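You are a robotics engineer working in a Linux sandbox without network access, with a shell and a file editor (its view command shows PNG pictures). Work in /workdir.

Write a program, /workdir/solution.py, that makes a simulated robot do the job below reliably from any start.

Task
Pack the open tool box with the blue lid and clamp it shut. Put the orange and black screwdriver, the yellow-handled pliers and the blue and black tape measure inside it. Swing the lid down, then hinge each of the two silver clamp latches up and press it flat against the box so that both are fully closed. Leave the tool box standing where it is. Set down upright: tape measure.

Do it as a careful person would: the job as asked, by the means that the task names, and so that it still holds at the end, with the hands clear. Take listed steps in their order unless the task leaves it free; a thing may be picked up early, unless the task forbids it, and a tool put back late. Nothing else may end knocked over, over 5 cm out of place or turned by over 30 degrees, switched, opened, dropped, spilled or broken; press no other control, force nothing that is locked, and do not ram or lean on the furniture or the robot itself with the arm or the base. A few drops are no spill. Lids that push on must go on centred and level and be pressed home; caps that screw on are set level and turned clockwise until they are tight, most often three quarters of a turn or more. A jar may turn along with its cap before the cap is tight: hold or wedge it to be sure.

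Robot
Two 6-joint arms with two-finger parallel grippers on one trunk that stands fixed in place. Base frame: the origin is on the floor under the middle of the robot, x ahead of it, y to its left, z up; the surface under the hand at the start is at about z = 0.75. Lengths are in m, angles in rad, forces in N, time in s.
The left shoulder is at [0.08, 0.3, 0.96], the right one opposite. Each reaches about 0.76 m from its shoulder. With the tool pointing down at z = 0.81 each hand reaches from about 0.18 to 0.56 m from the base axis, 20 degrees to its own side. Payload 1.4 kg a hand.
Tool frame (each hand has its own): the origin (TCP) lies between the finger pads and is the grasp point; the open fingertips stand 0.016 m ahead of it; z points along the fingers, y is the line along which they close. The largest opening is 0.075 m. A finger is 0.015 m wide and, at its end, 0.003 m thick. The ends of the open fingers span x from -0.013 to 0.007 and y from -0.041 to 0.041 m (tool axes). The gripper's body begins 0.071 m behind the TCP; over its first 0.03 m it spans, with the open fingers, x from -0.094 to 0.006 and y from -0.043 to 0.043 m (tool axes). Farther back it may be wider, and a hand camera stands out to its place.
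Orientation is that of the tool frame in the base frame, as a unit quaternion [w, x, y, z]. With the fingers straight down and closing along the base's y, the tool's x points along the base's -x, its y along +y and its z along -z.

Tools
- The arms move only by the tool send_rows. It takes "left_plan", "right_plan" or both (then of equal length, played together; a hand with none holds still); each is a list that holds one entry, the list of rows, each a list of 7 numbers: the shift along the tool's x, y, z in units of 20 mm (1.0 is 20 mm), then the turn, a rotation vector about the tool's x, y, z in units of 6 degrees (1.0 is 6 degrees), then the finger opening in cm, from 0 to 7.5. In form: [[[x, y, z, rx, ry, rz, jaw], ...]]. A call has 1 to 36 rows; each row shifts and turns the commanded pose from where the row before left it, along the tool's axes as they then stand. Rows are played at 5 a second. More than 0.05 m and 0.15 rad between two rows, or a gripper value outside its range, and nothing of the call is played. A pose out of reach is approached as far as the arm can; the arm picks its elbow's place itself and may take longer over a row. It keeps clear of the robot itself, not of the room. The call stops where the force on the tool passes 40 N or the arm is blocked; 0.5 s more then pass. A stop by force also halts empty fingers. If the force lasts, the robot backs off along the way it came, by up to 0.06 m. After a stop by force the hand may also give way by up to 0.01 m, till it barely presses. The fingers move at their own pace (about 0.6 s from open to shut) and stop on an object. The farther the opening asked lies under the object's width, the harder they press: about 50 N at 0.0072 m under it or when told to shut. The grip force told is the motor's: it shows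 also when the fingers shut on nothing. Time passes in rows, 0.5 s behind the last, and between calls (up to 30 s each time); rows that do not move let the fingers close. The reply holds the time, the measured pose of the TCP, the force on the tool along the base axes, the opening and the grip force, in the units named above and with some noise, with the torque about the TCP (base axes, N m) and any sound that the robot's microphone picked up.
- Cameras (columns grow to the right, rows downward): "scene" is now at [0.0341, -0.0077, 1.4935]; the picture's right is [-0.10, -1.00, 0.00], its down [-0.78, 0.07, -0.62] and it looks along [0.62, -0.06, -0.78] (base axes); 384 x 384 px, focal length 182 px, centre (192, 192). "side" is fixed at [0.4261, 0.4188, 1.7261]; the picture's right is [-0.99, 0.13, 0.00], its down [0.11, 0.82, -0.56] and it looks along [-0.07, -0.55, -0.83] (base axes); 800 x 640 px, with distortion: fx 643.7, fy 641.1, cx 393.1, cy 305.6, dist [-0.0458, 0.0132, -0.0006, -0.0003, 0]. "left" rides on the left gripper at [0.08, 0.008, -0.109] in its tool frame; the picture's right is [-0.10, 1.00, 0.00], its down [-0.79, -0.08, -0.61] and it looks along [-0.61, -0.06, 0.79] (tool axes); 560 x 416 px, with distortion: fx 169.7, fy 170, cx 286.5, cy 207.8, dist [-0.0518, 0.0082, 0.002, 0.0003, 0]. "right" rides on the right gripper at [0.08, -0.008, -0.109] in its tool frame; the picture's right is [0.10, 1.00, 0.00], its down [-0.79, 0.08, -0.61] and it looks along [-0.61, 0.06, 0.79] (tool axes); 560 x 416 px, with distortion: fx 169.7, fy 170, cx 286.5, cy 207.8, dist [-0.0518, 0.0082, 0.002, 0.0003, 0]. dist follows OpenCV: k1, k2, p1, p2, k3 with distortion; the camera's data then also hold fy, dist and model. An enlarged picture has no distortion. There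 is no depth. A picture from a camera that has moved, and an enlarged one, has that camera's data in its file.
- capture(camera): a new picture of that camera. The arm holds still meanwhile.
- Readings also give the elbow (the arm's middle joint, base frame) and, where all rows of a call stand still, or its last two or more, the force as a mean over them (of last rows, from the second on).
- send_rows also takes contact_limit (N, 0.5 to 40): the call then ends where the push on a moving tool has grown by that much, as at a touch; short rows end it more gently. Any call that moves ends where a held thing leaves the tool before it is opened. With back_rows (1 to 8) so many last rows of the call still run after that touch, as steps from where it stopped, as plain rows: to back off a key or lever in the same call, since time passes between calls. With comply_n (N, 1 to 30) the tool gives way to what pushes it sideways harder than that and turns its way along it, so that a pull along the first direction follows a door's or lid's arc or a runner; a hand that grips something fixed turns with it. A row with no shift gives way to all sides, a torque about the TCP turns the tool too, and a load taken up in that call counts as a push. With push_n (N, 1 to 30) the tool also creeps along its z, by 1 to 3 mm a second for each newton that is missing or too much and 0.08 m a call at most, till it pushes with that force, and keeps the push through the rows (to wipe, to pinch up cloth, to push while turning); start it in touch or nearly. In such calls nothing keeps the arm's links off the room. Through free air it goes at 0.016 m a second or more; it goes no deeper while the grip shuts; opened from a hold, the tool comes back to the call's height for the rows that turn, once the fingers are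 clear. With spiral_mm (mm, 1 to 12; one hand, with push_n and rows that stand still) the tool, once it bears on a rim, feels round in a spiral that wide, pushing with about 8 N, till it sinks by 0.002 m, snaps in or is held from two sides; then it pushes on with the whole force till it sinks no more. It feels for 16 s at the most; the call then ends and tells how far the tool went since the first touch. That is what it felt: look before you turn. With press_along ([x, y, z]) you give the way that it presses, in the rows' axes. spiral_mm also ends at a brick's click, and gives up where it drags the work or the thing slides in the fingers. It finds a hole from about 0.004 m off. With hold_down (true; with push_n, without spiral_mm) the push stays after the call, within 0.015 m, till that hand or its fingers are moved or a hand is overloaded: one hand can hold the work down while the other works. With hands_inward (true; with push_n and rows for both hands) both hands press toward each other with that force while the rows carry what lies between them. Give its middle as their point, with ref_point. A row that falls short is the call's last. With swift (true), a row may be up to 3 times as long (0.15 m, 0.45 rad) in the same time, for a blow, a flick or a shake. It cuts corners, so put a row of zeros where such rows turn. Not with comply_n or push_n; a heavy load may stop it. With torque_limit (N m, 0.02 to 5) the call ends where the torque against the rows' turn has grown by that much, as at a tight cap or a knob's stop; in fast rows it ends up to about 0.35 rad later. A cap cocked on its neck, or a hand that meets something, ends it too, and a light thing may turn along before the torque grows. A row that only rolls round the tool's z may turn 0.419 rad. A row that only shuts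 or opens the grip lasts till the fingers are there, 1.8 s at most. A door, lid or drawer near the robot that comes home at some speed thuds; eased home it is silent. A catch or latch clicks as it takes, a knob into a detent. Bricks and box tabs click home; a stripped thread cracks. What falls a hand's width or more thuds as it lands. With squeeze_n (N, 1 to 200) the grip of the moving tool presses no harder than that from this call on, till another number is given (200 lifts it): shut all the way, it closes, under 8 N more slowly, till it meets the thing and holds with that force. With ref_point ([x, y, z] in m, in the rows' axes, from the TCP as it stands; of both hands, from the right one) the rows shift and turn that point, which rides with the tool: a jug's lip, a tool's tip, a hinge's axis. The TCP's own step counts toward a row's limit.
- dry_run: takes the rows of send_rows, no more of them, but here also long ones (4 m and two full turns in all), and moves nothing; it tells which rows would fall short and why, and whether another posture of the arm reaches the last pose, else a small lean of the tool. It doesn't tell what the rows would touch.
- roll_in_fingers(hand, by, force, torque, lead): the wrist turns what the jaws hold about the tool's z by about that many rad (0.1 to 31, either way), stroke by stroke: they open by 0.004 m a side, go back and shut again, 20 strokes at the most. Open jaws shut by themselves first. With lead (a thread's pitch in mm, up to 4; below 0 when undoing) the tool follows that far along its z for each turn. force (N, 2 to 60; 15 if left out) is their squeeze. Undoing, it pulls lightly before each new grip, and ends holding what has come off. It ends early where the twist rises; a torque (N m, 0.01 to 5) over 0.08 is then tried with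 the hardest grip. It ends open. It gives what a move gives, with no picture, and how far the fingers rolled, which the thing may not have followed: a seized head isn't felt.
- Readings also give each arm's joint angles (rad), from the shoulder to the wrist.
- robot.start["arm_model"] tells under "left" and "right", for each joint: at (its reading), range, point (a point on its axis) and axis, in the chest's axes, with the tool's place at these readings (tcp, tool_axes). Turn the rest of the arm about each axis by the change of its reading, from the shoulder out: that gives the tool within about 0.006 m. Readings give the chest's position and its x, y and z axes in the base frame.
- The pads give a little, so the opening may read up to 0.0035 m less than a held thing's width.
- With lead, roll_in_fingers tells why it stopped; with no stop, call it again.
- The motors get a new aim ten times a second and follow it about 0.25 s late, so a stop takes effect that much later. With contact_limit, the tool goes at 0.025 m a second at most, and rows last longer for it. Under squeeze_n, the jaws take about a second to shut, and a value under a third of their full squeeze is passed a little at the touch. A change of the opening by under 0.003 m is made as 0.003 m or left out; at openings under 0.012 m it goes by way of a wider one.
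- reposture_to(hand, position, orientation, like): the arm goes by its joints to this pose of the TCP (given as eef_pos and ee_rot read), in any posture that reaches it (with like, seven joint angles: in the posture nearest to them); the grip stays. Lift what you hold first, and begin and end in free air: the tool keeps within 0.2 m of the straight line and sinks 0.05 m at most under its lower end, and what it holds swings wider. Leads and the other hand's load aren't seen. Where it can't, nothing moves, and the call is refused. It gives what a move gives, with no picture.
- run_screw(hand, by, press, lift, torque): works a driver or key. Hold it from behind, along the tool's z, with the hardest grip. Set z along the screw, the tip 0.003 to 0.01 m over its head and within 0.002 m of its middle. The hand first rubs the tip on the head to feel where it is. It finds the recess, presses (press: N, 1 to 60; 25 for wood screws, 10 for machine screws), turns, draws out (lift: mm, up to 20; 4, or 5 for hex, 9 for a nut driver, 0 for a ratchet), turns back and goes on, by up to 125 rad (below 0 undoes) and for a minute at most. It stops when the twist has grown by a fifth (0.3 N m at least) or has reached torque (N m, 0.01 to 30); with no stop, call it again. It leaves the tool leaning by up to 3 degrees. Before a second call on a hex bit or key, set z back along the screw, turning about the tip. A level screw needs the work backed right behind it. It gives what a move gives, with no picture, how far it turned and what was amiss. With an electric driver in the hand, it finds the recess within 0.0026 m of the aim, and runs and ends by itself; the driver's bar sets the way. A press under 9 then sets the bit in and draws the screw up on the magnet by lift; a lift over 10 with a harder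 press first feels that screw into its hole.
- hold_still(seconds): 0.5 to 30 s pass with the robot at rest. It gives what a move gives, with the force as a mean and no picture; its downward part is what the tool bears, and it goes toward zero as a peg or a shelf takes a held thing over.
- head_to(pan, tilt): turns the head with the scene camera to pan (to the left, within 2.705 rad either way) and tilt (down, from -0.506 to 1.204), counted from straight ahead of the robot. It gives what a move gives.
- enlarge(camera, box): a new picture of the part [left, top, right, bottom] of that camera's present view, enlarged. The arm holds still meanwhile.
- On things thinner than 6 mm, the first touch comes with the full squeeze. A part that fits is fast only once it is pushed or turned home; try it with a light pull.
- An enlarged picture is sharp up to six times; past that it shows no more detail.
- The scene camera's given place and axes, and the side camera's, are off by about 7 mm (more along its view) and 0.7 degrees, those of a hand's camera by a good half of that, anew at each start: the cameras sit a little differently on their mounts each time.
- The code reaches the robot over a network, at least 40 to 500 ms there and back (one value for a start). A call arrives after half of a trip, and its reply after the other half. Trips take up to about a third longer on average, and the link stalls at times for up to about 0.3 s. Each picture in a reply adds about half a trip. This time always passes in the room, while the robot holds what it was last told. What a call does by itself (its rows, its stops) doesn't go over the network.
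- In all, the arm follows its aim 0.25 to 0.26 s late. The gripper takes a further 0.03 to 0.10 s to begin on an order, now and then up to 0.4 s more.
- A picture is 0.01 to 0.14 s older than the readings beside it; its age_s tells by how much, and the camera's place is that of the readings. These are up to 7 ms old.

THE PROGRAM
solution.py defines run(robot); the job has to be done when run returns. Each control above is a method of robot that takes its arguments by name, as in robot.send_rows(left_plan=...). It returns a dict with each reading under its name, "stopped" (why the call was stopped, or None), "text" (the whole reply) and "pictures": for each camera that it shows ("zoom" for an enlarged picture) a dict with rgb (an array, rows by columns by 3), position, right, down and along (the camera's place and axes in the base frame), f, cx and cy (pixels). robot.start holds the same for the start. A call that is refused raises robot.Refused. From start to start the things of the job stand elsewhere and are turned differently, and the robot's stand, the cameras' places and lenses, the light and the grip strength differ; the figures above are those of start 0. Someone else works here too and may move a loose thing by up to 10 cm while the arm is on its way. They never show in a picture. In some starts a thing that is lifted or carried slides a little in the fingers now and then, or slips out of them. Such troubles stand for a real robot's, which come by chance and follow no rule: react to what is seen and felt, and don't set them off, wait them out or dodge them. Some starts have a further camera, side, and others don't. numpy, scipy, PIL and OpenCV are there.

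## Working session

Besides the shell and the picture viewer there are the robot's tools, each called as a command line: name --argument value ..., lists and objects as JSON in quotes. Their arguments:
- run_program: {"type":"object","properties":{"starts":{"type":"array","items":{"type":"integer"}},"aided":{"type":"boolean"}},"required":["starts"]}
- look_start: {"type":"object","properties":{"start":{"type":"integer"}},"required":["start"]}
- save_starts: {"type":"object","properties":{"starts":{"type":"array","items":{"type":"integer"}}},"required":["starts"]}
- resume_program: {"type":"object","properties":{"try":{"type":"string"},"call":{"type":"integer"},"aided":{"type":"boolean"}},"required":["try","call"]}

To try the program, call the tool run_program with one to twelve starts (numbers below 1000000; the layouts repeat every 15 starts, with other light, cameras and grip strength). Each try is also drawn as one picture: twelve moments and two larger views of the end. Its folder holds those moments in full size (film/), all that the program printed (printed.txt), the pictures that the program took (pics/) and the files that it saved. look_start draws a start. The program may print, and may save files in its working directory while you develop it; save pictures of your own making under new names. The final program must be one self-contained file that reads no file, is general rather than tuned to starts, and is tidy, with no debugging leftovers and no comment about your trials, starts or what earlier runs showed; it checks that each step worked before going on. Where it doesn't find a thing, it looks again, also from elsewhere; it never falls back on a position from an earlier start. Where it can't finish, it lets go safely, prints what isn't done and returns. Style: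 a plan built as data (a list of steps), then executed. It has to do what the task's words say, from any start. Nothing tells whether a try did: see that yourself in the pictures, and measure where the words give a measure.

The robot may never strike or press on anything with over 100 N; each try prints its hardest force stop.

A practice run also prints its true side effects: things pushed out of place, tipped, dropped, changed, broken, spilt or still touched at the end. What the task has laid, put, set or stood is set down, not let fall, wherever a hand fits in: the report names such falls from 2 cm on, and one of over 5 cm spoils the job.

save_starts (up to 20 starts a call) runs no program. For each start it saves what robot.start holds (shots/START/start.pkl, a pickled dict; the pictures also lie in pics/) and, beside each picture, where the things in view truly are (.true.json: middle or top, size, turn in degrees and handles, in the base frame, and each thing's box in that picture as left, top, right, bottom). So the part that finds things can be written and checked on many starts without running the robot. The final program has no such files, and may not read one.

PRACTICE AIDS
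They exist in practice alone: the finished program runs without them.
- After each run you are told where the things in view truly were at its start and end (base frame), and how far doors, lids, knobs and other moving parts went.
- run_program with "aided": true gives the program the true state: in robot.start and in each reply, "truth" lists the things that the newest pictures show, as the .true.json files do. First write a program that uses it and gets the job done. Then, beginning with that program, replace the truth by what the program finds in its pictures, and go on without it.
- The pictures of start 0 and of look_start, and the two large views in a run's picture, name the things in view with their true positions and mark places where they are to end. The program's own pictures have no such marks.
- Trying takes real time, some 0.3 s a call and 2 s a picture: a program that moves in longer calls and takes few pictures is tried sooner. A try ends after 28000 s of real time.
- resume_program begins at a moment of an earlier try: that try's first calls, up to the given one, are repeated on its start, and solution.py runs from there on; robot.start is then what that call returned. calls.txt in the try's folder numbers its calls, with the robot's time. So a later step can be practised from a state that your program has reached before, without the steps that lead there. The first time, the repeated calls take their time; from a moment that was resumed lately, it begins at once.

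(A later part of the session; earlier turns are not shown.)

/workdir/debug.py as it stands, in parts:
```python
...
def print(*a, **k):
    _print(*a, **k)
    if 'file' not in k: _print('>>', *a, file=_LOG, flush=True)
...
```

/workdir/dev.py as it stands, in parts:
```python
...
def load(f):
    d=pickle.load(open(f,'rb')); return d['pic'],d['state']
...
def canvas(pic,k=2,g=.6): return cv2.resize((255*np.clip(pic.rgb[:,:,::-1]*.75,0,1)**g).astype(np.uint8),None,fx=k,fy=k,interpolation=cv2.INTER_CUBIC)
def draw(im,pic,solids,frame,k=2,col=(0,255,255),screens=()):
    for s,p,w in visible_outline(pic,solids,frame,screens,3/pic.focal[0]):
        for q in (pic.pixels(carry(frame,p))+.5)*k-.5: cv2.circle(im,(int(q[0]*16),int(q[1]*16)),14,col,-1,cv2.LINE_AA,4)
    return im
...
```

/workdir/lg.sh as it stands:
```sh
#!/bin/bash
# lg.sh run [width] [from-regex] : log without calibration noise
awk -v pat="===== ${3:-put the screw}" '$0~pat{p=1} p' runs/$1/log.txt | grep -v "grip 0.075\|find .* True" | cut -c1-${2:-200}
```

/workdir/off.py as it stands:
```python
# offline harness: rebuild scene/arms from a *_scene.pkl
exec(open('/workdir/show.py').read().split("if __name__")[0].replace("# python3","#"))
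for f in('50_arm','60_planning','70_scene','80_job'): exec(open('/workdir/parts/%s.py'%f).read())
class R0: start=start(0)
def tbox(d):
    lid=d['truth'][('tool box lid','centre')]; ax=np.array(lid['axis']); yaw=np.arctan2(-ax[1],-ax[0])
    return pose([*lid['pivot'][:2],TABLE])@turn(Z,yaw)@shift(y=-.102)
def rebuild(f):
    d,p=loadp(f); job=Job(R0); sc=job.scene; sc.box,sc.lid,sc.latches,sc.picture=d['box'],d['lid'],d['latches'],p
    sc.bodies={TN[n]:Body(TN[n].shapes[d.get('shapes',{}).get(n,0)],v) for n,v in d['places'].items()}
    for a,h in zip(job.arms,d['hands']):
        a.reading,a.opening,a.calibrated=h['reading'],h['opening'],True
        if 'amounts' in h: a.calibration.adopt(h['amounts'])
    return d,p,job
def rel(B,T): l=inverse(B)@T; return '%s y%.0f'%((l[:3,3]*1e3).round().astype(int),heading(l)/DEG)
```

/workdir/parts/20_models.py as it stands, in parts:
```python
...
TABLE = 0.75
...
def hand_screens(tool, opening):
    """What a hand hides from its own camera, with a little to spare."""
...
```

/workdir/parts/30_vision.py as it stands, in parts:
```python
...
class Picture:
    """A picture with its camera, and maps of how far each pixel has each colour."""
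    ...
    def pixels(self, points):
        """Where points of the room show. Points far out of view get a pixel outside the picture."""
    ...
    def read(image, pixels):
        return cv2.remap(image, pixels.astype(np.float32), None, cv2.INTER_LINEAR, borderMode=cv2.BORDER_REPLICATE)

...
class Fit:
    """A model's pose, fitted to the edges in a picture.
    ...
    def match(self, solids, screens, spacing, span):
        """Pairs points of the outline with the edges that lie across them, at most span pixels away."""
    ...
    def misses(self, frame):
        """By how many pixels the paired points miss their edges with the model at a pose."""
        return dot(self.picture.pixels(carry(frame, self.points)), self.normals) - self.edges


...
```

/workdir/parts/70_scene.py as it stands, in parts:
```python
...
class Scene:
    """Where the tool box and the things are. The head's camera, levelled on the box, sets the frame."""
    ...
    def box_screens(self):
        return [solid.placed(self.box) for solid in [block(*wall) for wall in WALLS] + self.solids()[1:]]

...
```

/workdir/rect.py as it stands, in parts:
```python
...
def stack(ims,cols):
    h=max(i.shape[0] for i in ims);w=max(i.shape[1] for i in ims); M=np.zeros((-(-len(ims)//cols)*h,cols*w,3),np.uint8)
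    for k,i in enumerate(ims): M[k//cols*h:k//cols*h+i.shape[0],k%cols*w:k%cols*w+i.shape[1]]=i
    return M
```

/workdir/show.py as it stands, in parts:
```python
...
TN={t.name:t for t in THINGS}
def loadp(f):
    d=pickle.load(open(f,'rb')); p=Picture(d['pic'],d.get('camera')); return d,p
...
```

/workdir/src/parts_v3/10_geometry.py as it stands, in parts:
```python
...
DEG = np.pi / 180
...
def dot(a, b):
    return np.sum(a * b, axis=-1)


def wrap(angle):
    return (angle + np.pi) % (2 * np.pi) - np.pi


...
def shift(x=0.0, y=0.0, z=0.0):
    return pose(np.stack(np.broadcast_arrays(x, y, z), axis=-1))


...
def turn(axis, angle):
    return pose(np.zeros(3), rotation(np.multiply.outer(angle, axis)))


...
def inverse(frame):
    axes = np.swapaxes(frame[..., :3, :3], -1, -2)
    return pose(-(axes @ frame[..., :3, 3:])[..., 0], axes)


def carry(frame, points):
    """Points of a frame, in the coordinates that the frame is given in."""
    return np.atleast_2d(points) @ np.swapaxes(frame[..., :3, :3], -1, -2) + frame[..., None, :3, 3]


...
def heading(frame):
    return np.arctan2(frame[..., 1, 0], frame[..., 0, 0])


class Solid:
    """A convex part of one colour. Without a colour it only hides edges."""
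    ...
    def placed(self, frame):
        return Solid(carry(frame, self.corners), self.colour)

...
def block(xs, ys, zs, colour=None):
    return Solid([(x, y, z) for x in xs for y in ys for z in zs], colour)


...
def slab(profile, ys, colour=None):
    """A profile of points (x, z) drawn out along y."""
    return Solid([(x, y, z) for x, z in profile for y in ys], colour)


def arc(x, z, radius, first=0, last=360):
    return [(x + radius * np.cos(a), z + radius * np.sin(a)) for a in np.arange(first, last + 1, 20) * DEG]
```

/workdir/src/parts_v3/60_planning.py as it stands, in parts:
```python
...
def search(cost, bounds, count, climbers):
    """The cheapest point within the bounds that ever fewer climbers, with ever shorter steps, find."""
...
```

```bash
cd /workdir && ./lg.sh 025_start21 220 "swing the lid"; ./lg.sh 025_start13 220 "put the tape"
```

```text
[195 424s] ===== swing the lid down
[195 424s] SWEEP left rating 1.48 z [ 0.92  0.01 -0.4 ] [ 0.84  0.31 -0.44] x [-0.38  0.92 -0.09]
[196 431s]    at [-248.  166.  297.] aim-read [3. 2. 3.] [-0. -0.  0.] F [-1. -0.  1.] box [ 0.517 -0.163] -45 | 105.0 | 90.0
[197 431s] 048_sight.pkl left sup 1.00 n 95 err [ 4.3 -3.   0.6] [ 0. -0. -0.] 
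[198 431s] 049_sight.pkl left sup 1.00 n 95 err [ 4.3 -3.   0.6] [ 0. -0. -0.] 
[199 432s]    at [-244.  169.  297.] aim-read [-2.  0.  4.] [ 0. -0.  0.] F [3. 2. 0.] box [ 0.517 -0.163] -45 | 105.0 | 90.0
[200 433s]    at [-244.  168.  299.] aim-read [-2.  1.  4.] [-0. -0.  0.] F [-1. -0. -1.] box [ 0.517 -0.163] -45 | 105.0 | 90.0
[201 435s]    at [-203.  167.  280.] aim-read [3. 2. 3.] [ 0. -1.  0.] F [-6. -2. -1.] box [ 0.517 -0.163] -45 | 105.0 | 90.0
[202 436s]    at [-199.  169.  281.] aim-read [4. 1. 2.] [ 0. -0. -0.] F [-5. -2. -2.] box [ 0.517 -0.163] -45 | 105.0 | 90.0
[203 439s]    at [-185.   83.  292.] aim-read [-2. -4. -0.] [-0.  0. -1.] F [4. 1. 3.] box [ 0.517 -0.163] -45 | 76.8 | 90.0 
[204 440s]    at [-187.   79.  292.] aim-read [-4. -5. -3.] [-1.  1. -1.] F [4. 3. 1.] box [ 0.517 -0.163] -45 | 75.2 | 90.0 
[205 441s]    at [-188.   77.  290.] aim-read [-6. -5. -5.] [-1.  2. -1.] F [5. 1. 1.] box [ 0.517 -0.163] -45 | 74.3 | 90.0 
[206 444s]    at [-191.    5.  256.] aim-read [2. 3. 4.] [ 1. -1.  1.] F [ 2. -1.  2.] box [ 0.517 -0.163] -45 | 39.8 | 90.0 
[207 445s]    at [-190.    7.  255.] aim-read [ 7.  8. 11.] [ 1. -3.  2.] F [-1. -1.  1.] box [ 0.517 -0.163] -45 | 39.7 | 90.0 
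[208 446s]    at [-189.    9.  255.] aim-read [11. 12. 17.] [ 1. -4.  3.] F [-5. -1. -0.] box [ 0.518 -0.163] -45 | 40.0 | 90.0 
[209 449s]    at [-184.  -36.  200.] aim-read [ 9.  8. 21.] [ 1. -5.  3.] F [-3. -1.  0.] box [ 0.519 -0.163] -45 | 14.7 | 90.0 
[210 450s]    at [-184.  -36.  202.] aim-read [13.  9. 29.] [-0. -7.  3.] F [-2. -1.  1.] box [ 0.519 -0.163] -45 | 15.0 | 90.0 
[211 451s]    at [-182.  -34.  205.] aim-read [14.  7. 35.] [-1. -7.  3.] F [-3. -2. -4.] box [ 0.521 -0.164] -45 | 15.8 | 90.0 
[212 453s]    at [-177.  -49.  172.] aim-read [10.  3. 25.] [-1. -6.  2.] F [-7.  0.  0.] box [ 0.526 -0.167] -45 | 2.7 | 90.0 |
[213 454s]    at [-177.  -50.  172.] aim-read [ 8. -1. 22.] [-2. -5.  1.] F [-3.  1. -1.] box [ 0.526 -0.167] -45 | 2.7 | 90.0 |
[214 455s]    at [-177.  -51.  172.] aim-read [ 7. -3. 19.] [-3. -4.  0.] F [ 2. -1. -2.] box [ 0.526 -0.167] -45 | 2.7 | 90.0 |
[215 458s]    at [-205.  -69.  185.] aim-read [-2.  0.  5.] [-1. -1.  0.] F [ 3. -1. -1.] box [ 0.526 -0.167] -45 | -0.0 | 90.0 
[216 460s]    at [-242.  -84.  207.] aim-read [-4.  2.  3.] [-0.  0.  0.] F [ 4. -2. -2.] box [ 0.526 -0.167] -45 | -0.0 | 90.0 
[221 468s] 050_scene.pkl box [ 0.528 -0.165] -44.8 lid 0 latches 90.0 90.0 
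      TRUE box [ 0.526 -0.167] -45 | -0.0 | 90.0 | 90.0 | cros [57 60 19] y175 t0 | plie [ 23 -10  12] y-170 t1 | tape [-133  -11   37] y-168 t1
[221 468s] ===== hinge the left latch up
[221 468s] SWEEP right rating 1.56 z [-0.    0.64 -0.77] [-0.    0.71 -0.71] x [ 0.   -0.71 -0.71]
[223 474s] 051_sight.pkl right sup 0.76 n 142 err [ 0.3 -1.4 -0.9] [-0.1 -0.  -0.1] 
[226 477s] 052_sight.pkl right sup 0.64 n 134 err [ 0.3 -1.3 -1.2] [-0.1 -0.1 -0.1] 
[231 486s]   grip 0 6 -> 0.0401
[239 496s]   grip 0.064 200 -> 0.0641
[245 505s] 053_scene.pkl box [ 0.529 -0.165] -44.8 lid 0 latches 0.0 90.0 
      TRUE box [ 0.526 -0.167] -45 | -0.0 | 22.3 | 90.0 | cros [57 60 19] y175 t0 | plie [ 23 -10  12] y-170 t1 | tape [-133  -11   37] y-168 t1
[245 505s] ===== press the left latch flat
[245 505s] SWEEP right rating 1.06 z [ 0.    0.86 -0.52] [ 0.    0.81 -0.59] x [-1. -0.  0.]
[247 511s] 054_sight.pkl right sup 0.69 n 101 err [ 1.7  0.8 -2.3] [-0.2 -0.  -0. ] 
[249 512s] 055_sight.pkl right sup 0.72 n 92 err [ 1.2  1.4 -2.2] [-0.2 -0.   0. ] 
[253 520s]   grip 0 8 -> 0.0626
[254 522s]   grip 0 14 -> 0.0626
[255 524s] TEXT heard: click
[255 524s]   grip 0 20 -> 0.0600
[262 534s] 056_scene.pkl box [ 0.528 -0.165] -44.7 lid 0 latches 0.0 90.0 
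      TRUE box [ 0.526 -0.167] -45 | -0.0 | 0.0 | 90.0 | cros [57 60 19] y175 t0 | plie [ 23 -10  12] y-170 t1 | tape [-133  -11   37] y-168 t1
[262 534s] ===== hinge the right latch up
[262 534s] SWEEP right rating 1.71 z [ 0.    0.65 -0.76] [ 0.    0.71 -0.71] x [-0.   -0.71 -0.71]
[264 540s] 057_sight.pkl right sup 0.79 n 141 err [ 1.1 -0.  -1.2] [-0.  -0.1 -0. ] 
[267 543s] 058_sight.pkl right sup 0.77 n 132 err [ 0.8 -0.  -1.1] [-0.1 -0.1 -0. ] 
[269 549s]   grip 0 6 -> 0.0401
[275 558s]   grip 0.064 200 -> 0.0641
[281 566s] 059_scene.pkl box [ 0.528 -0.165] -44.6 lid 0 latches 0.0 27.5 
      TRUE box [ 0.526 -0.167] -45 | -0.0 | 0.0 | 26.8 | cros [57 60 19] y175 t0 | plie [ 23 -10  12] y-170 t1 | tape [-133  -11   37] y-168 t1
[281 566s] ===== press the right latch flat
[281 566s] SWEEP right rating 2.23 z [ 0.    0.87 -0.5 ] [ 0.    0.82 -0.57] x [-1. -0.  0.]
[283 572s] 060_sight.pkl right sup 0.65 n 103 err [ 1.9  2.4 -0.5] [-0. -0. -0.] 
[287 575s] 061_sight.pkl right sup 0.69 n 99 err [ 2.3  1.3 -0.7] [-0.1  0.  -0.1] 
[298 594s]   grip 0 8 -> 0.0000
[299 595s]   grip 0 14 -> 0.0000
[300 597s]   grip 0 20 -> 0.0000
[301 599s]   grip 0 26 -> 0.0000
[302 600s]   grip 0 33 -> 0.0000
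[303 602s]   grip 0 40 -> 0.0000
[304 604s]   grip 0 50 -> 0.0000
[311 614s] 062_scene.pkl box [ 0.54 -0.15] -40.8 lid 0 latches 0.0 40.0 
      TRUE box [ 0.537 -0.152] -41 | -0.0 | 0.0 | 40.1 | cros [58 60 19] y175 t0 | plie [ 25 -11  12] y-171 t1 | tape [-132  -11   37] y-168 t1
[311 614s] ===== hinge the right latch up
[311 614s] SWEEP right rating 1.71 z [ 0.    0.64 -0.77] [ 0.    0.71 -0.71] x [-0.   -0.71 -0.71]
[313 621s] 063_sight.pkl right sup 0.73 n 142 err [ 0.5 -0.7 -0.8] [-0.  0. -0.] 
[316 623s] 064_sight.pkl right sup 0.78 n 153 err [ 0.8 -0.2 -0.7] [-0.2 -0.  -0. ] 
[321 632s]   grip 0 6 -> 0.0401
[329 640s]   grip 0.064 200 -> 0.0641
[335 648s] 065_scene.pkl box [ 0.54 -0.15] -40.9 lid 0 latches 0.0 17.5 
      TRUE box [ 0.537 -0.152] -41 | -0.0 | 0.0 | 17.2 | cros [58 60 19] y175 t0 | plie [ 25 -11  12] y-171 t1 | tape [-132  -11   37] y-168 t1
[335 648s] ===== press the right latch flat
[335 648s] SWEEP right rating 2.22 z [ 0.    0.87 -0.5 ] [ 0.    0.82 -0.57] x [-1. -0.  0.]
[337 655s] 066_sight.pkl right sup 0.62 n 103 err [ 1.6  0.9 -1. ] [ 0.   0.  -0.1] 
[339 656s] 067_sight.pkl right sup 0.63 n 106 err [ 1.6  2.  -0.5] [ 0.   0.  -0.1] 
[347 668s]   grip 0 8 -> 0.0622
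[348 669s] TEXT heard: click
[348 669s]   grip 0 14 -> 0.0593
[355 680s] 068_scene.pkl box [ 0.54 -0.15] -40.9 lid 0 latches 0.0 0.0 
      TRUE box [ 0.537 -0.152] -41 | -0.0 | 0.0 | 0.0 | cros [59 61 19] y175 t0 | plie [ 25 -11  12] y-171 t1 | tape [-132  -11   37] y-168 t1
>> The tool box is packed and clamped shut.
[355 680s] END box [ 0.537 -0.152] -41 | -0.0 | 0.0 | 0.0 | cros [59 61 19] y175 t0 | plie [ 25 -11  12] y-171 t1 | tape [-132  -11   37] y-168 t1
[150 407s] ===== put the tape measure in the box
[150 407s] PLAN tape measure grip 0 left rating 1.06 z [-0.31  0.33 -0.89] y [-0.   -0.94 -0.34] rest [-133   -1    4] y-178
[152 417s] 040_sight.pkl left sup 0.77 n 95 err [0.3 0.3 0.7] [-0.1 -0.1  0.1] 
[152 417s]   follow True sup 0.64 n 140 0 [-233   -1    0] y-90
[155 422s] 041_sight.pkl left sup 0.78 n 81 err [1.4 0.3 1.1] [-0.1 -0.1 -0. ] 
[155 422s]   follow True sup 0.58 n 120 0 [-228    1    0] y-97
[162 435s] TEXT stopped in row 6 (left hand): the held thing left the tool; the commanded pose is now the measured one
>> While trying to put the tape measure in the box: the left arm stopped: stopped in row 6 (left hand): the held thing left the tool; the commanded pose is now the measured one.
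[163 437s]   grip 0 200 -> 0.0318
[168 443s]   lowered mm [ 4.8 -3.1  0.2] deg [-0.9 -1.2  0.2] aim-read [ -4.   3. -18.] F [-2.2  2.  11.4] fz [4, 5, 11, 16, 11]
[169 445s]   grip 0.0498 200 -> 0.0498
[173 455s] 042_scene.pkl box [ 0.594 -0.085] -45.4 lid 105 latches 90.0 90.0 
      TRUE box [ 0.587 -0.092] -45 | 105.0 | 90.0 | 90.0 | cros [55 65 19] y175 t22 | plie [ 13 -17  12] y-177 t1 | tape [-222    2   33] y-96 t1
[173 455s] ===== put the tape measure in the box
[173 455s] PLAN tape measure grip 0 left rating 0.48 z [-0.4   0.31 -0.86] y [-0.   -0.94 -0.34] rest [-119   17    4] y-179
[175 471s] 043_sight.pkl left sup 0.64 n 90 err [ 0.1 -1.4  0.4] [ 0.1 -0.2 -0.2] 
[175 471s]   follow True sup 0.58 n 133 0 [-223    2    0] y-94
[178 476s] 044_sight.pkl left sup 0.72 n 78 err [ 0.1 -1.4  0.1] [ 0.2 -0.2 -0.2] 
[178 476s]   follow True sup 0.52 n 111 0 [-216   -1    0] y-117
[187 493s]   grip 0 12 -> 0.0386
[188 494s]   grip 0 200 -> 0.0316
[190 497s] 045_sight.pkl left sup 0.59 n 73 err [-1.7 -0.6  0.4] [0.1 0.1 0.2] INHAND off [  3. -19.  -2.] tilt 17 vs 17 yaw -162 vs -161
[192 503s] 046_sight.pkl left sup 0.11 n 101 err [0. 0. 0.] [0. 0. 0.] INHAND off [19. -0. -8.] tilt 4 vs 2 yaw 136 vs 137
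[197 509s] 047_sight.pkl left sup 0.05 n 93 err [0. 0. 0.] [0. 0. 0.] INHAND off [20. -1. -9.] tilt 2 vs 0 yaw 136 vs 137
[204 519s]   lowered mm [ 4.  -2.3  7.1] deg [-0.8 -1.   0.4] aim-read [ 3. -3.  4.] F [-0.7 -0.2 -1.1] fz [-2, -1, -2, -2, 0, 1, -1]
[205 521s]   grip 0.051000000000000004 200 -> 0.0508
[209 532s] 048_scene.pkl box [ 0.61  -0.099] -44.7 lid 105 latches 90.0 90.0 
      TRUE box [ 0.603 -0.106] -44 | 105.0 | 90.0 | 90.0 | cros [55 66 19] y174 t22 | plie [ 13 -16  12] y-177 t1 | tape [-133   18   37] y-180 t1
[209 532s] ===== swing the lid down
[209 532s] SWEEP left rating 1.48 z [ 0.92  0.01 -0.4 ] [ 0.84  0.31 -0.44] x [-0.38  0.92 -0.09]
[210 539s]    at [-249.  166.  297.] aim-read [5. 2. 3.] [ 0. -0.  0.] F [-5. -5. -3.] box [ 0.603 -0.106] -44 | 105.0 | 90.0
[211 539s] 049_sight.pkl left sup 1.00 n 96 err [ 4.7 -3.1  0.3] [-0.2 -0.1 -0. ] 
[212 539s] 050_sight.pkl left sup 1.00 n 96 err [ 4.7 -3.1  0.2] [-0.2 -0.  -0. ] 
[213 542s]    at [-245.  170.  298.] aim-read [-1. -1.  2.] [0. 0. 0.] F [5. 4. 2.] box [ 0.603 -0.106] -44 | 105.0 | 90.0
[214 543s]    at [-245.  170.  297.] aim-read [-0. -2.  5.] [0. 0. 0.] F [2. 3. 1.] box [ 0.603 -0.106] -44 | 105.0 | 90.0
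[215 545s]    at [-244.  168.  299.] aim-read [-0. -2.  5.] [0. 0. 0.] F [-0.  0. -2.] box [ 0.603 -0.106] -44 | 105.0 | 90.0
[216 547s]    at [-205.  165.  282.] aim-read [6. 1. 2.] [-0. -0.  0.] F [-3. -3. -1.] box [ 0.603 -0.106] -44 | 105.0 | 90.0
[217 548s]    at [-199.  169.  280.] aim-read [6. 0. 2.] [-0. -0. -0.] F [-7. -5. -1.] box [ 0.603 -0.106] -44 | 105.0 | 90.0
[218 552s]    at [-185.   86.  290.] aim-read [ 0. -8.  1.] [-0.  0. -1.] F [4. 2. 1.] box [ 0.603 -0.106] -44 | 77.6 | 90.0 
[219 553s]    at [-188.   77.  290.] aim-read [-2. -6. -0.] [-0.  0. -1.] F [4. 2. 1.] box [ 0.603 -0.106] -44 | 74.5 | 90.0 
[220 556s]    at [-189.    4.  250.] aim-read [ 5.  3. 14.] [ 1. -2.  0.] F [2. 0. 0.] box [ 0.603 -0.106] -44 | 39.5 | 90.0 
[221 558s]    at [-189.    6.  251.] aim-read [ 9.  9. 24.] [ 2. -5.  1.] F [ 2. -0.  1.] box [ 0.603 -0.106] -44 | 39.5 | 90.0 
[222 559s]    at [-187.   10.  254.] aim-read [11. 11. 30.] [ 2. -6.  2.] F [ 1. -2.  1.] box [ 0.604 -0.106] -44 | 41.5 | 90.0 
[223 562s]    at [-178.  -33.  218.] aim-read [ 7.  5. 16.] [ 1. -3.  1.] F [-1. -0.  1.] box [ 0.604 -0.106] -44 | 22.7 | 90.0 
[224 563s]    at [-178.  -34.  214.] aim-read [ 5.  5. 14.] [ 1. -3.  1.] F [ 0. -0.  1.] box [ 0.604 -0.106] -44 | 21.6 | 90.0 
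[225 565s]    at [-179.  -35.  214.] aim-read [ 3.  4. 12.] [ 0. -2.  1.] F [ 2.  0. -1.] box [ 0.604 -0.106] -44 | 21.4 | 90.0 
[226 567s]    at [-180.  -54.  170.] aim-read [ 5.  4. 13.] [ 1. -3.  2.] F [ 1.  0. -1.] box [ 0.604 -0.106] -44 | 5.0 | 90.0 |
[227 571s] TEXT heard: thud
[227 571s]    at [-212.  -63.  177.] aim-read [-0. -1.  5.] [-0. -1.  0.] F [ 5. -1. -2.] box [ 0.604 -0.106] -44 | -0.0 | 90.0 
[228 573s]    at [-248.  -78.  202.] aim-read [-2.  1.  1.] [-0.  0.  0.] F [ 6. -1. -3.] box [ 0.604 -0.106] -44 | -0.0 | 90.0 
[233 582s] 051_scene.pkl box [ 0.61 -0.1 ] -44.5 lid 0 latches 90.0 90.0 
      TRUE box [ 0.604 -0.106] -44 | -0.0 | 90.0 | 90.0 | cros [55 64 19] y174 t22 | plie [ 12 -17  12] y-177 t1 | tape [-134   18   37] y-180 t1
[233 582s] ===== hinge the left latch up
[233 582s] SWEEP right rating 1.71 z [-0.    0.64 -0.77] [-0.    0.71 -0.71] x [ 0.   -0.71 -0.71]
[235 590s] 052_sight.pkl right sup 0.73 n 121 err [ 0.6 -2.  -2.2] [-0.1 -0.  -0.1] 
[238 593s] 053_sight.pkl right sup 0.69 n 133 err [ 0.3 -2.3 -2. ] [-0.1 -0.  -0.1] 
[243 604s]   grip 0 6 -> 0.0398
[250 616s]   grip 0.064 200 -> 0.0640
[256 625s] 054_scene.pkl box [ 0.61 -0.1 ] -44.4 lid 0 latches 20.0 90.0 
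      TRUE box [ 0.604 -0.106] -44 | -0.0 | 18.3 | 90.0 | cros [55 64 19] y174 t22 | plie [ 12 -17  12] y-177 t1 | tape [-134   18   37] y-180 t1
[256 625s] ===== press the left latch flat
[256 625s] SWEEP right rating 2.17 z [ 0.    0.87 -0.5 ] [ 0.    0.82 -0.57] x [-1. -0.  0.]
[258 633s] 055_sight.pkl right sup 0.79 n 94 err [ 1.5 -0.4 -2. ] [-0.1 -0.  -0. ] 
[260 635s] 056_sight.pkl right sup 0.85 n 92 err [ 1.5 -0.5 -2.1] [-0.1 -0.   0. ] 
[266 647s]   grip 0 8 -> 0.0632
[267 649s] TEXT heard: click
[267 649s]   grip 0 14 -> 0.0602
[274 661s] 057_scene.pkl box [ 0.61 -0.1 ] -44.4 lid 0 latches 2.5 90.0 
      TRUE box [ 0.604 -0.106] -44 | -0.0 | 0.0 | 90.0 | cros [55 64 19] y174 t22 | plie [ 12 -17  12] y-177 t1 | tape [-134   18   37] y-180 t1
[274 661s] ===== hinge the right latch up
[274 661s] SWEEP right rating 1.71 z [-0.    0.64 -0.77] [-0.    0.71 -0.71] x [ 0.   -0.71 -0.71]
[276 669s] 058_sight.pkl right sup 0.81 n 111 err [ 1.4 -1.1 -1.5] [-0.1 -0.  -0.1] 
[280 674s] 059_sight.pkl right sup 0.77 n 128 err [ 1.4 -0.  -2.1] [-0.  -0.1 -0. ] 
[288 689s]   grip 0 6 -> 0.0400
[297 703s]   grip 0.064 200 -> 0.0640
[303 712s] 060_scene.pkl box [ 0.61 -0.1 ] -44.5 lid 0 latches 2.5 15.0 
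      TRUE box [ 0.603 -0.106] -44 | -0.0 | 0.0 | 13.1 | cros [55 65 19] y174 t22 | plie [ 13 -18  12] y-177 t1 | tape [-133   18   37] y-180 t1
[303 712s] ===== press the right latch flat
[303 712s] SWEEP right rating 2.43 z [ 0.    0.87 -0.5 ] [ 0.    0.82 -0.57] x [-1. -0.  0.]
[305 720s] 061_sight.pkl right sup 0.73 n 98 err [ 2.1  0.9 -1.3] [-0.1  0.  -0.1] 
[307 723s] 062_sight.pkl right sup 0.73 n 98 err [ 2.1  0.8 -1.4] [-0.1  0.  -0.1] 
[314 736s]   grip 0 8 -> 0.0640
[315 738s]   grip 0 14 -> 0.0632
[316 740s] TEXT heard: click
[316 740s]   grip 0 20 -> 0.0606
[323 753s] 063_scene.pkl box [ 0.61 -0.1 ] -44.4 lid 0 latches 2.5 2.5 
      TRUE box [ 0.603 -0.106] -44 | -0.0 | 0.0 | 0.0 | cros [55 65 19] y174 t22 | plie [ 14 -17  12] y-177 t1 | tape [-133   18   37] y-180 t1
>> The tool box is packed and clamped shut.
[323 753s] END box [ 0.603 -0.106] -44 | -0.0 | 0.0 | 0.0 | cros [55 65 19] y174 t22 | plie [ 14 -17  12] y-177 t1 | tape [-133   18   37] y-180 t1
```

```bash
cd /workdir && export OMP_NUM_THREADS=1 OPENBLAS_NUM_THREADS=1 && cat show.py && cat > t10.py <<'E'
import re,glob,pickle,sys
exec(open('off.py').read())
mid={'screwdriver':(.056,0,.0155),'pliers':(0,0,.008),'tape measure':(0,0,.033)}
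TNM={'screwdriver':'cross screwdriver'}
out={}
for r in sorted(glob.glob('runs/02[2-5]_*')):
    L=open(r+'/log.txt').read().splitlines(); cur=None;last=None;k=0;head={}
    for l in L:
        m=re.search(r'(\d+_(sight|scene)\.pkl)',l)
        if m: last=m.group(1)
        m=re.search(r'find (.*?) True .*\(\d, \'\[(.*)\] y(-?\d+)',l)
        if m: head[m.group(1)]=(m.group(2),m.group(3),last)
        m=re.search(r'PLAN (.*?) grip',l)
        def err(p,y,f,kind,sup=''):
            d=pickle.load(open(r+'/'+f,'rb')); t=d['truth'].get((TNM.get(cur,cur),'centre'))
            if not t: return
            B=tbox(d); est=shift(*np.array(p.split(),float)/1e3)@turn(Z,float(y)*DEG)
            tc=carry(inverse(B),t['centre'])[0]; e=(carry(est,mid[cur])[0]-tc)[:2]*1e3; ey=wrap(heading(est)-(t['yaw']*DEG-heading(B)))/DEG
            out.setdefault((cur,kind),[]).append((r[5:]+'/'+f[:3],e.round(),round(ey),sup,(tc[:2]*1e3).round()))
        if m: cur=m.group(1);k=0; cur in head and err(*head[cur],'head')
        m=re.search(r'follow True sup (\S+) n \d+ \d \[(.*)\] y(-?\d+)',l)
        if m: k+=1; err(m.group(2),m.group(3),last,'f%d'%k,m.group(1))
for k,v in sorted(out.items()):
    e=np.array([[*a[1],a[2]] for a in v]); print(k,len(v),'mean',e.mean(0).round(1),'sd',e.std(0).round(1),'max',abs(e).max(0))
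    if k[0]=='tape measure':
        for a in v: print('     ',*a)
E
python3 t10.py
```

```text
# python3 show.py out cols k file.pkl...   overlays of believed models
from dev import *
TN={t.name:t for t in THINGS}
def loadp(f):
    d=pickle.load(open(f,'rb')); p=Picture(d['pic'],d.get('camera')); return d,p
def overlay(f,k):
    d,p=loadp(f); im=canvas(p,k,.5)
    if 'box' in d:
        sc=hand_screens(d['tool'],d['opening']) if 'tool' in d else []
        draw(im,p,tool_box(d['lid'],d['latches']),d['box'],k,screens=sc)
        for n,pl in d['places'].items(): draw(im,p,TN[n].shapes[d.get('shapes',{}).get(n,0)].solids,pl,k,(0,255,0),sc)
    if 'tool' in d:
        p.camera=d['tool']@d['mount']; draw(im,p,fingers(d['opening']),d['tool'],k,(255,0,255))
    cv2.putText(im,f.split('/')[-1][:-4],(5,16),0,.6,(0,0,255),2); return im
if __name__=='__main__':
    cv2.imwrite(sys.argv[1],stack([overlay(f,float(sys.argv[3])) for f in sys.argv[4:]],int(sys.argv[2])))Traceback (most recent call last):
  File "/workdir/t10.py", line 7, in <module>
    L=open(r+'/log.txt').read().splitlines(); cur=None;last=None;k=0;head={}
      ~~~~^^^^^^^^^^^^^^
FileNotFoundError: [Errno 2] No such file or directory: 'runs/023_start6/log.txt'
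```

```bash
cd /workdir && export OMP_NUM_THREADS=1 OPENBLAS_NUM_THREADS=1 && sed -i "s/glob.glob('runs\/02\[2-5\]_\*')/glob.glob('runs\/02[2456789]_*')+glob.glob('runs\/0[3-9]?_*')/" t10.py && python3 t10.py
```

```text
('pliers', 'f1') 44 mean [-2.  -7.7 -3.5] sd [10.5  5.5  7.1] max [24. 29. 20.]
('pliers', 'f2') 40 mean [-2.4 -6.8 -3.9] sd [10.7  5.7  5.5] max [25. 18. 13.]
('pliers', 'head') 48 mean [ 0.2 -5.6 -3.6] sd [8.9 4.  5.7] max [17. 15. 15.]
('screwdriver', 'f1') 19 mean [-0.6 -6.8  0.9] sd [1.1 0.8 0.9] max [3. 9. 3.]
('screwdriver', 'f2') 17 mean [-0.5 -8.4  1.1] sd [1.5 1.2 1.1] max [ 4. 10.  5.]
('screwdriver', 'head') 19 mean [-1.7 -7.7 -1.1] sd [1.1 1.1 0.9] max [ 3. 10.  2.]
('tape measure', 'f1') 18 mean [-0.1  0.2 -2.3] sd [1.9 1.8 3.3] max [ 5.  6. 10.]
      022_start10/048 [ 1. -0.] -4 0.53 [-231.    0.]
      022_start12/042 [-5. -6.] -1 0.61 [-231.    0.]
      022_start7/040 [-1. -0.] 0 0.56 [-231.    0.]
      022_start8/049 [1. 1.] -4 0.55 [-231.    0.]
      022_start9/049 [-0. -0.] -4 0.57 [-231.    0.]
      024_start0/049 [-0.  1.] 2 0.55 [-231.    0.]
      024_start1/040 [1. 2.] -3 0.55 [-231.    0.]
      024_start2/040 [1. 2.] -5 0.59 [-231.    0.]
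      024_start3/040 [-1. -0.] 2 0.60 [-231.   -1.]
      024_start4/043 [4. 1.] -10 0.56 [-231.    0.]
      024_start6/042 [ 0. -1.] -3 0.55 [-231.    1.]
      025_start11/034 [2. 2.] -8 0.54 [-231.   -1.]
      025_start13/040 [-2. -1.] 0 0.64 [-231.    0.]
      025_start13/043 [-1.  0.] 2 0.58 [-222.    2.]
      025_start14/040 [-1. -1.] 1 0.65 [-231.    1.]
      025_start14/044 [-2. -0.] 0 0.77 [-271.   -5.]
      025_start21/042 [1. 1.] -3 0.54 [-231.   -1.]
      025_start5/043 [1. 2.] -4 0.55 [-231.    0.]
('tape measure', 'f2') 18 mean [ 0.8 -0.6 -3.7] sd [2.  2.1 5. ] max [ 6.  7. 21.]
      022_start10/049 [ 1. -2.] -3 0.63 [-231.    0.]
      022_start12/043 [-1. -7.] -5 0.64 [-231.    0.]
      022_start7/041 [-0. -1.] -2 0.67 [-231.    0.]
      022_start8/050 [-0. -0.] 0 0.68 [-231.    0.]
      022_start9/050 [1. 1.] -4 0.73 [-231.    0.]
      024_start0/050 [ 2. -0.] -4 0.63 [-231.    0.]
      024_start1/041 [-0. -0.] -1 0.74 [-231.    0.]
      024_start2/041 [1. 2.] 0 0.56 [-231.    0.]
      024_start3/041 [-1. -2.] -2 0.56 [-231.   -1.]
      024_start4/044 [ 2. -0.] -6 0.66 [-231.    0.]
      024_start6/043 [ 1. -2.] -3 0.54 [-231.    1.]
      025_start11/035 [0. 2.] -4 0.71 [-231.   -1.]
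      025_start13/041 [3. 1.] -7 0.58 [-231.    0.]
      025_start13/044 [ 6. -3.] -21 0.52 [-222.    2.]
      025_start14/041 [-1. -1.] -3 0.55 [-231.    1.]
      025_start14/045 [-4. -1.] 6 0.69 [-271.   -5.]
      025_start21/043 [ 2. -0.] -4 0.52 [-231.   -1.]
      025_start5/044 [2. 2.] -3 0.68 [-231.    0.]
('tape measure', 'head') 19 mean [-0.4 -1.5 -1. ] sd [1.3 0.9 2.8] max [ 4.  3. 11.]
      022_start10/047 [-1. -2.] 0  [-231.    0.]
      022_start12/041 [-0. -1.] -1  [-231.    0.]
      022_start7/039 [-0. -1.] -1  [-231.    0.]
      022_start8/048 [-0. -1.] 1  [-231.    0.]
      022_start9/048 [-0. -2.] -1  [-231.    0.]
      024_start0/048 [-1. -2.] 0  [-231.    0.]
      024_start1/039 [-2. -2.] 1  [-231.    0.]
      024_start2/039 [-2. -1.] 1  [-231.    0.]
      024_start3/039 [ 0. -0.] -1  [-231.   -1.]
      024_start4/042 [-1. -2.] -1  [-231.    0.]
      024_start6/041 [-1. -3.] 1  [-231.    1.]
      025_start11/033 [-1. -1.] 0  [-231.   -1.]
      025_start13/039 [-0. -2.] -1  [-231.    0.]
      025_start13/042 [ 2. -3.] -6  [-222.    2.]
      025_start14/039 [ 4. -3.] -11  [-231.    1.]
      025_start14/043 [-1. -1.] -1  [-271.   -5.]
      025_start21/039 [-1. -0.] 1  [-231.   -1.]
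      025_start21/041 [-1. -0.] 1  [-231.   -1.]
      025_start5/042 [-1. -2.] -1  [-231.    0.]
```

```bash
cd /workdir && export OMP_NUM_THREADS=1 OPENBLAS_NUM_THREADS=1 && cat dev.py | head -40 && cat > t11.py <<'E'
exec(open('off.py').read())
def crop(f,k=5,w=55):
    d,p=loadp(f); t=d['truth'][('tape measure','centre')]; P=d['box']@inverse(tbox(d))@shift(*t['centre'][:2],TABLE)@turn(Z,t['yaw']*DEG)
    raw=canvas(p,k,.5); im=raw.copy(); sc=hand_screens(d['tool'],d['opening']) if 'tool' in d else []
    draw(im,p,TN['tape measure'].shapes[0].solids,P,k,(0,255,0),sc)
    c=(p.pixels(carry(P,[0,0,.035]))[0]*k).astype(int); s=(slice(max(c[1]-w*k,0),c[1]+w*k),slice(max(c[0]-w*k,0),c[0]+w*k))
    return [raw[s],im[s]]
ims=[]
for f in sys.argv[2:]: ims+=crop(f,3,65)
cv2.imwrite(sys.argv[1],stack(ims,4))
E
python3 t11.py tmp_a.png runs/025_start13/04[0134]_sight.pkl runs/025_start21/04[23]_sight.pkl runs/025_start14/04[01]_sight.pkl
```

```text
import pickle,glob,json,sys,time
for _f in ('10_geometry','20_models','30_vision','40_reach'): exec(open('/workdir/parts/%s.py'%_f).read())
from rect import stack
np.set_printoptions(precision=4,suppress=True,linewidth=200)
def load(f):
    d=pickle.load(open(f,'rb')); return d['pic'],d['state']
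def tool(st,side):
    w,x,y,z=st[side+'_ee_rot']; return pose(st[side+'_eef_pos'],Rotation.from_quat([x,y,z,w]).as_matrix())
def canvas(pic,k=2,g=.6): return cv2.resize((255*np.clip(pic.rgb[:,:,::-1]*.75,0,1)**g).astype(np.uint8),None,fx=k,fy=k,interpolation=cv2.INTER_CUBIC)
def draw(im,pic,solids,frame,k=2,col=(0,255,255),screens=()):
    for s,p,w in visible_outline(pic,solids,frame,screens,3/pic.focal[0]):
        for q in (pic.pixels(carry(frame,p))+.5)*k-.5: cv2.circle(im,(int(q[0]*16),int(q[1]*16)),14,col,-1,cv2.LINE_AA,4)
    return im
def planar(x,y,yaw,z=TABLE): return shift(x,y,z)@turn(Z,yaw*DEG)
def dd(a,b):
    s,r=difference(a,b); return 'mm %s deg %s'%((s*1e3).round(1),(r/DEG).round(1))
LAY={0:(.552,-.198),1:(.587,-.092),3:(.622,-.057),5:(.622,-.127),6:(.516,-.163)}
def start(s): return pickle.load(open('/workdir/shots/%d/start.pkl'%s,'rb'))
def kins(s=0):
    st=start(s); return {k:Kinematics(st['arm_model'][k],np.array(st['chest position'])) for k in('left','right')}
```

View /workdir/tmp_a.png

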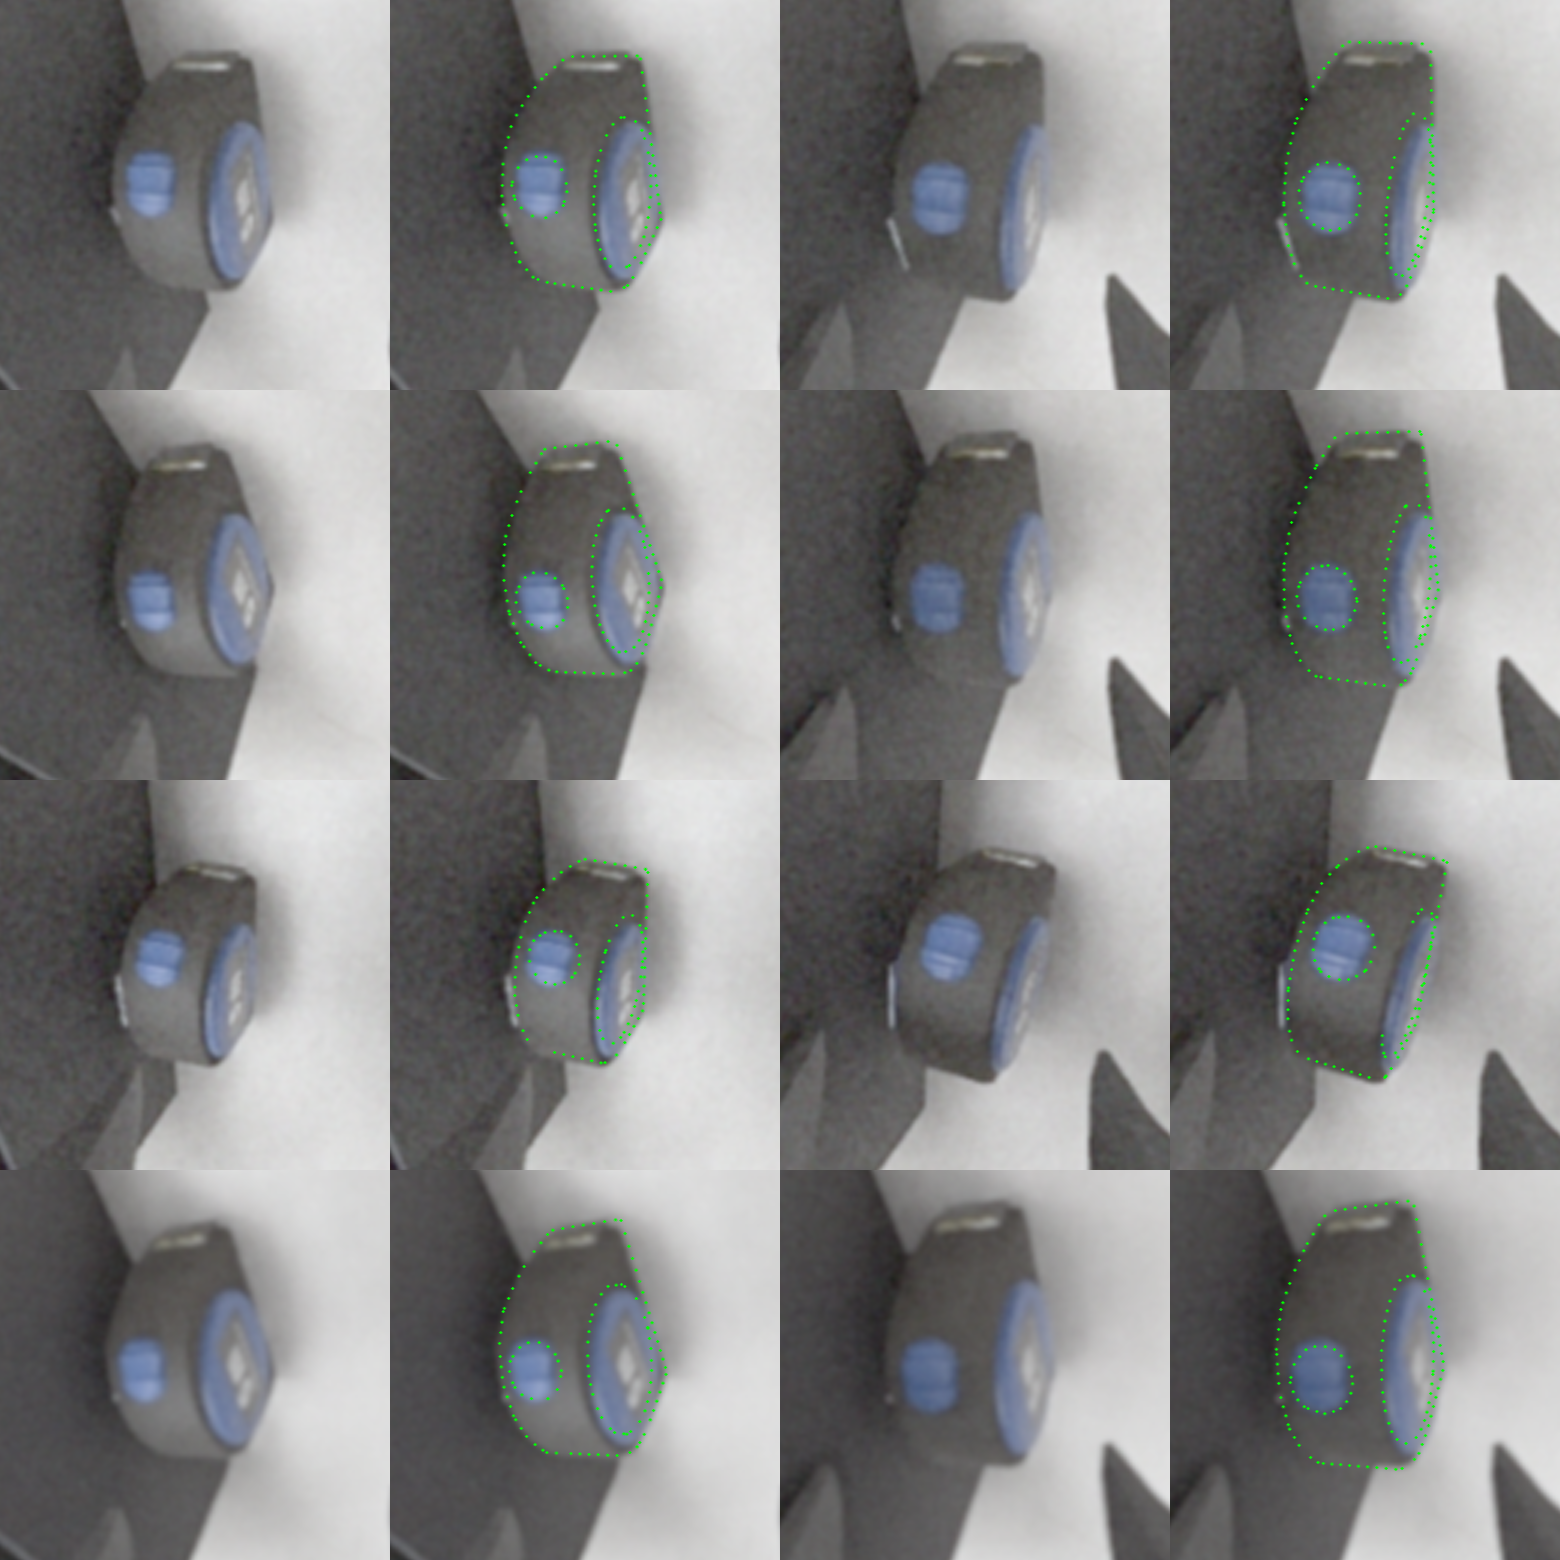

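```bash
cd /workdir && export OMP_NUM_THREADS=1 OPENBLAS_NUM_THREADS=1 && cat > tapeset.py <<'E'
exec(open('off.py').read())
import os
def tapeset():
    if os.path.exists('tapeset.pk'): fs=pickle.load(open('tapeset.pk','rb'))
    else: fs=sorted(glob.glob('runs/02[2456789]_*/*_s*.pkl')+glob.glob('runs/0[3-9]?_*/*_s*.pkl'))
    out=[];keep=[]
    for f in fs:
        d=pickle.load(open(f,'rb')); t=d['truth'].get(('tape measure','centre'))
        if not t or t['tilt']>3 or d['lid']<1 or 'tape measure' not in d['places'] or t['centre'][2]>.795: continue
        P=d['box']@inverse(tbox(d))@shift(*t['centre'][:2],t['centre'][2]-.033)@turn(Z,t['yaw']*DEG)
        if np.linalg.norm(P[:2,3]-d['places']['tape measure'][:2,3])>.012: continue
        if 'tool' in d and np.linalg.norm(d['camera'][:3,3]-P[:3,3])>.24: continue
        if 'tool' in d and (d['load'] or np.linalg.norm(d['tool'][:2,3]-P[:2,3])>.06): continue
        p=Picture(d['pic'],d['camera']); sc=Scene(None); sc.box,sc.lid,sc.latches=d['box'],d['lid'],d['latches']
        scr=sc.box_screens()+[s for h in ([d] if 'tool' in d else d['hands']) for s in hand_screens(h['tool'],h['opening'])]
        out.append((f[5:-4],p,P,scr,'tool' in d)); keep.append(f)
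    pickle.dump(keep,open('tapeset.pk','wb'))
    return out
E
cat > t12.py <<'E'
exec(open('tapeset.py').read())
data=tapeset(); hand=[d for d in data if d[4]]; head=[d for d in data if not d[4]]; print(len(hand),len(head))
head=head[::max(1,len(head)//14)]
names='R hw ch front back dr dz dy dt bang bl bw bh zc'.split()
v0=np.array([35,14.5,.5,36,33,26.5,33,15.5,1,54,9,8,39,33.])
def model(v):
    R,hw,ch,front,back,dr,dz,dy,dt,bang,bl,bw,bh,zc=v/1e3
    def prof(i,y): return [(x,s*y,z) for s in(-1,1) for x,z in [(-back+i,i),(front-i,i),(front-i,.02),*arc(0,zc,R-i,0,180)]]
    return [Solid(prof(0,hw-ch)+prof(ch,hw),'dark'),slab(arc(0,dz,dr),(-dy,-dy+dt),'azure'),slab(arc(0,dz,dr),(dy-dt,dy),'azure'),
      block((R,bh),(-bw,bw),(-bl,bl),'azure').placed(shift(z=zc)@turn(Y,-bang*1e3*DEG))]
def score(v,ds):
    try: m=model(v)
    except Exception: return 9
    c=[]
    for n,p,P,scr,h in ds:
        f=Fit.__new__(Fit); f.picture,f.pose=p,P; f.match(m,scr,2/p.focal[0],4)
        if len(f.points)<8: continue
        S=np.array([(x,y) for x in(-1,-.5,0,.5,1) for y in(-1,-.5,0,.5,1)])
        e=f.misses(P)+S@f.normals.T
        c.append((np.mean(f.clarity.clip(0,.5)*2*np.exp(-(e/1.3)**2),axis=1)-.03*dot(S,S)).max())
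    return -np.mean(c)
ds=hand+head; v=v0.copy(); best=score(v,ds); print(best,flush=True)
for st in (1.5,.75,.5):
    for i in range(len(v)):
        for sg in (1,-1):
            while True:
                w=v.copy(); w[i]+=sg*st*(2 if names[i]=='bang' else 1)
                c=score(w,ds) if w[2]>0 and w[8]>0 and w[12]>w[0] else 9
                if c<best-1e-3: v,best=w,c
                else: break
    print(dict(zip(names,v.tolist())),best,flush=True)
np.save('tapev.npy',v)
E
time python3 t12.py
```

```text
24 169
-0.4109011243988323
{'R': 36.5, 'hw': 16.0, 'ch': 2.0, 'front': 36.0, 'back': 33.0, 'dr': 19.0, 'dz': 37.5, 'dy': 14.0, 'dt': 1.0, 'bang': 54.0, 'bl': 9.0, 'bw': 6.5, 'bh': 39.0, 'zc': 31.5} -0.5186544091606553
{'R': 36.5, 'hw': 16.0, 'ch': 2.75, 'front': 36.0, 'back': 33.75, 'dr': 19.0, 'dz': 37.5, 'dy': 13.25, 'dt': 1.0, 'bang': 54.0, 'bl': 8.25, 'bw': 7.25, 'bh': 38.25, 'zc': 31.5} -0.5344791044176707
{'R': 37.0, 'hw': 16.0, 'ch': 2.75, 'front': 36.0, 'back': 33.75, 'dr': 17.5, 'dz': 37.5, 'dy': 12.75, 'dt': 0.5, 'bang': 54.0, 'bl': 8.25, 'bw': 7.25, 'bh': 38.25, 'zc': 31.5} -0.5452709351853727
real	0m20.025s
user	0m18.430s
sys	0m1.007s
```

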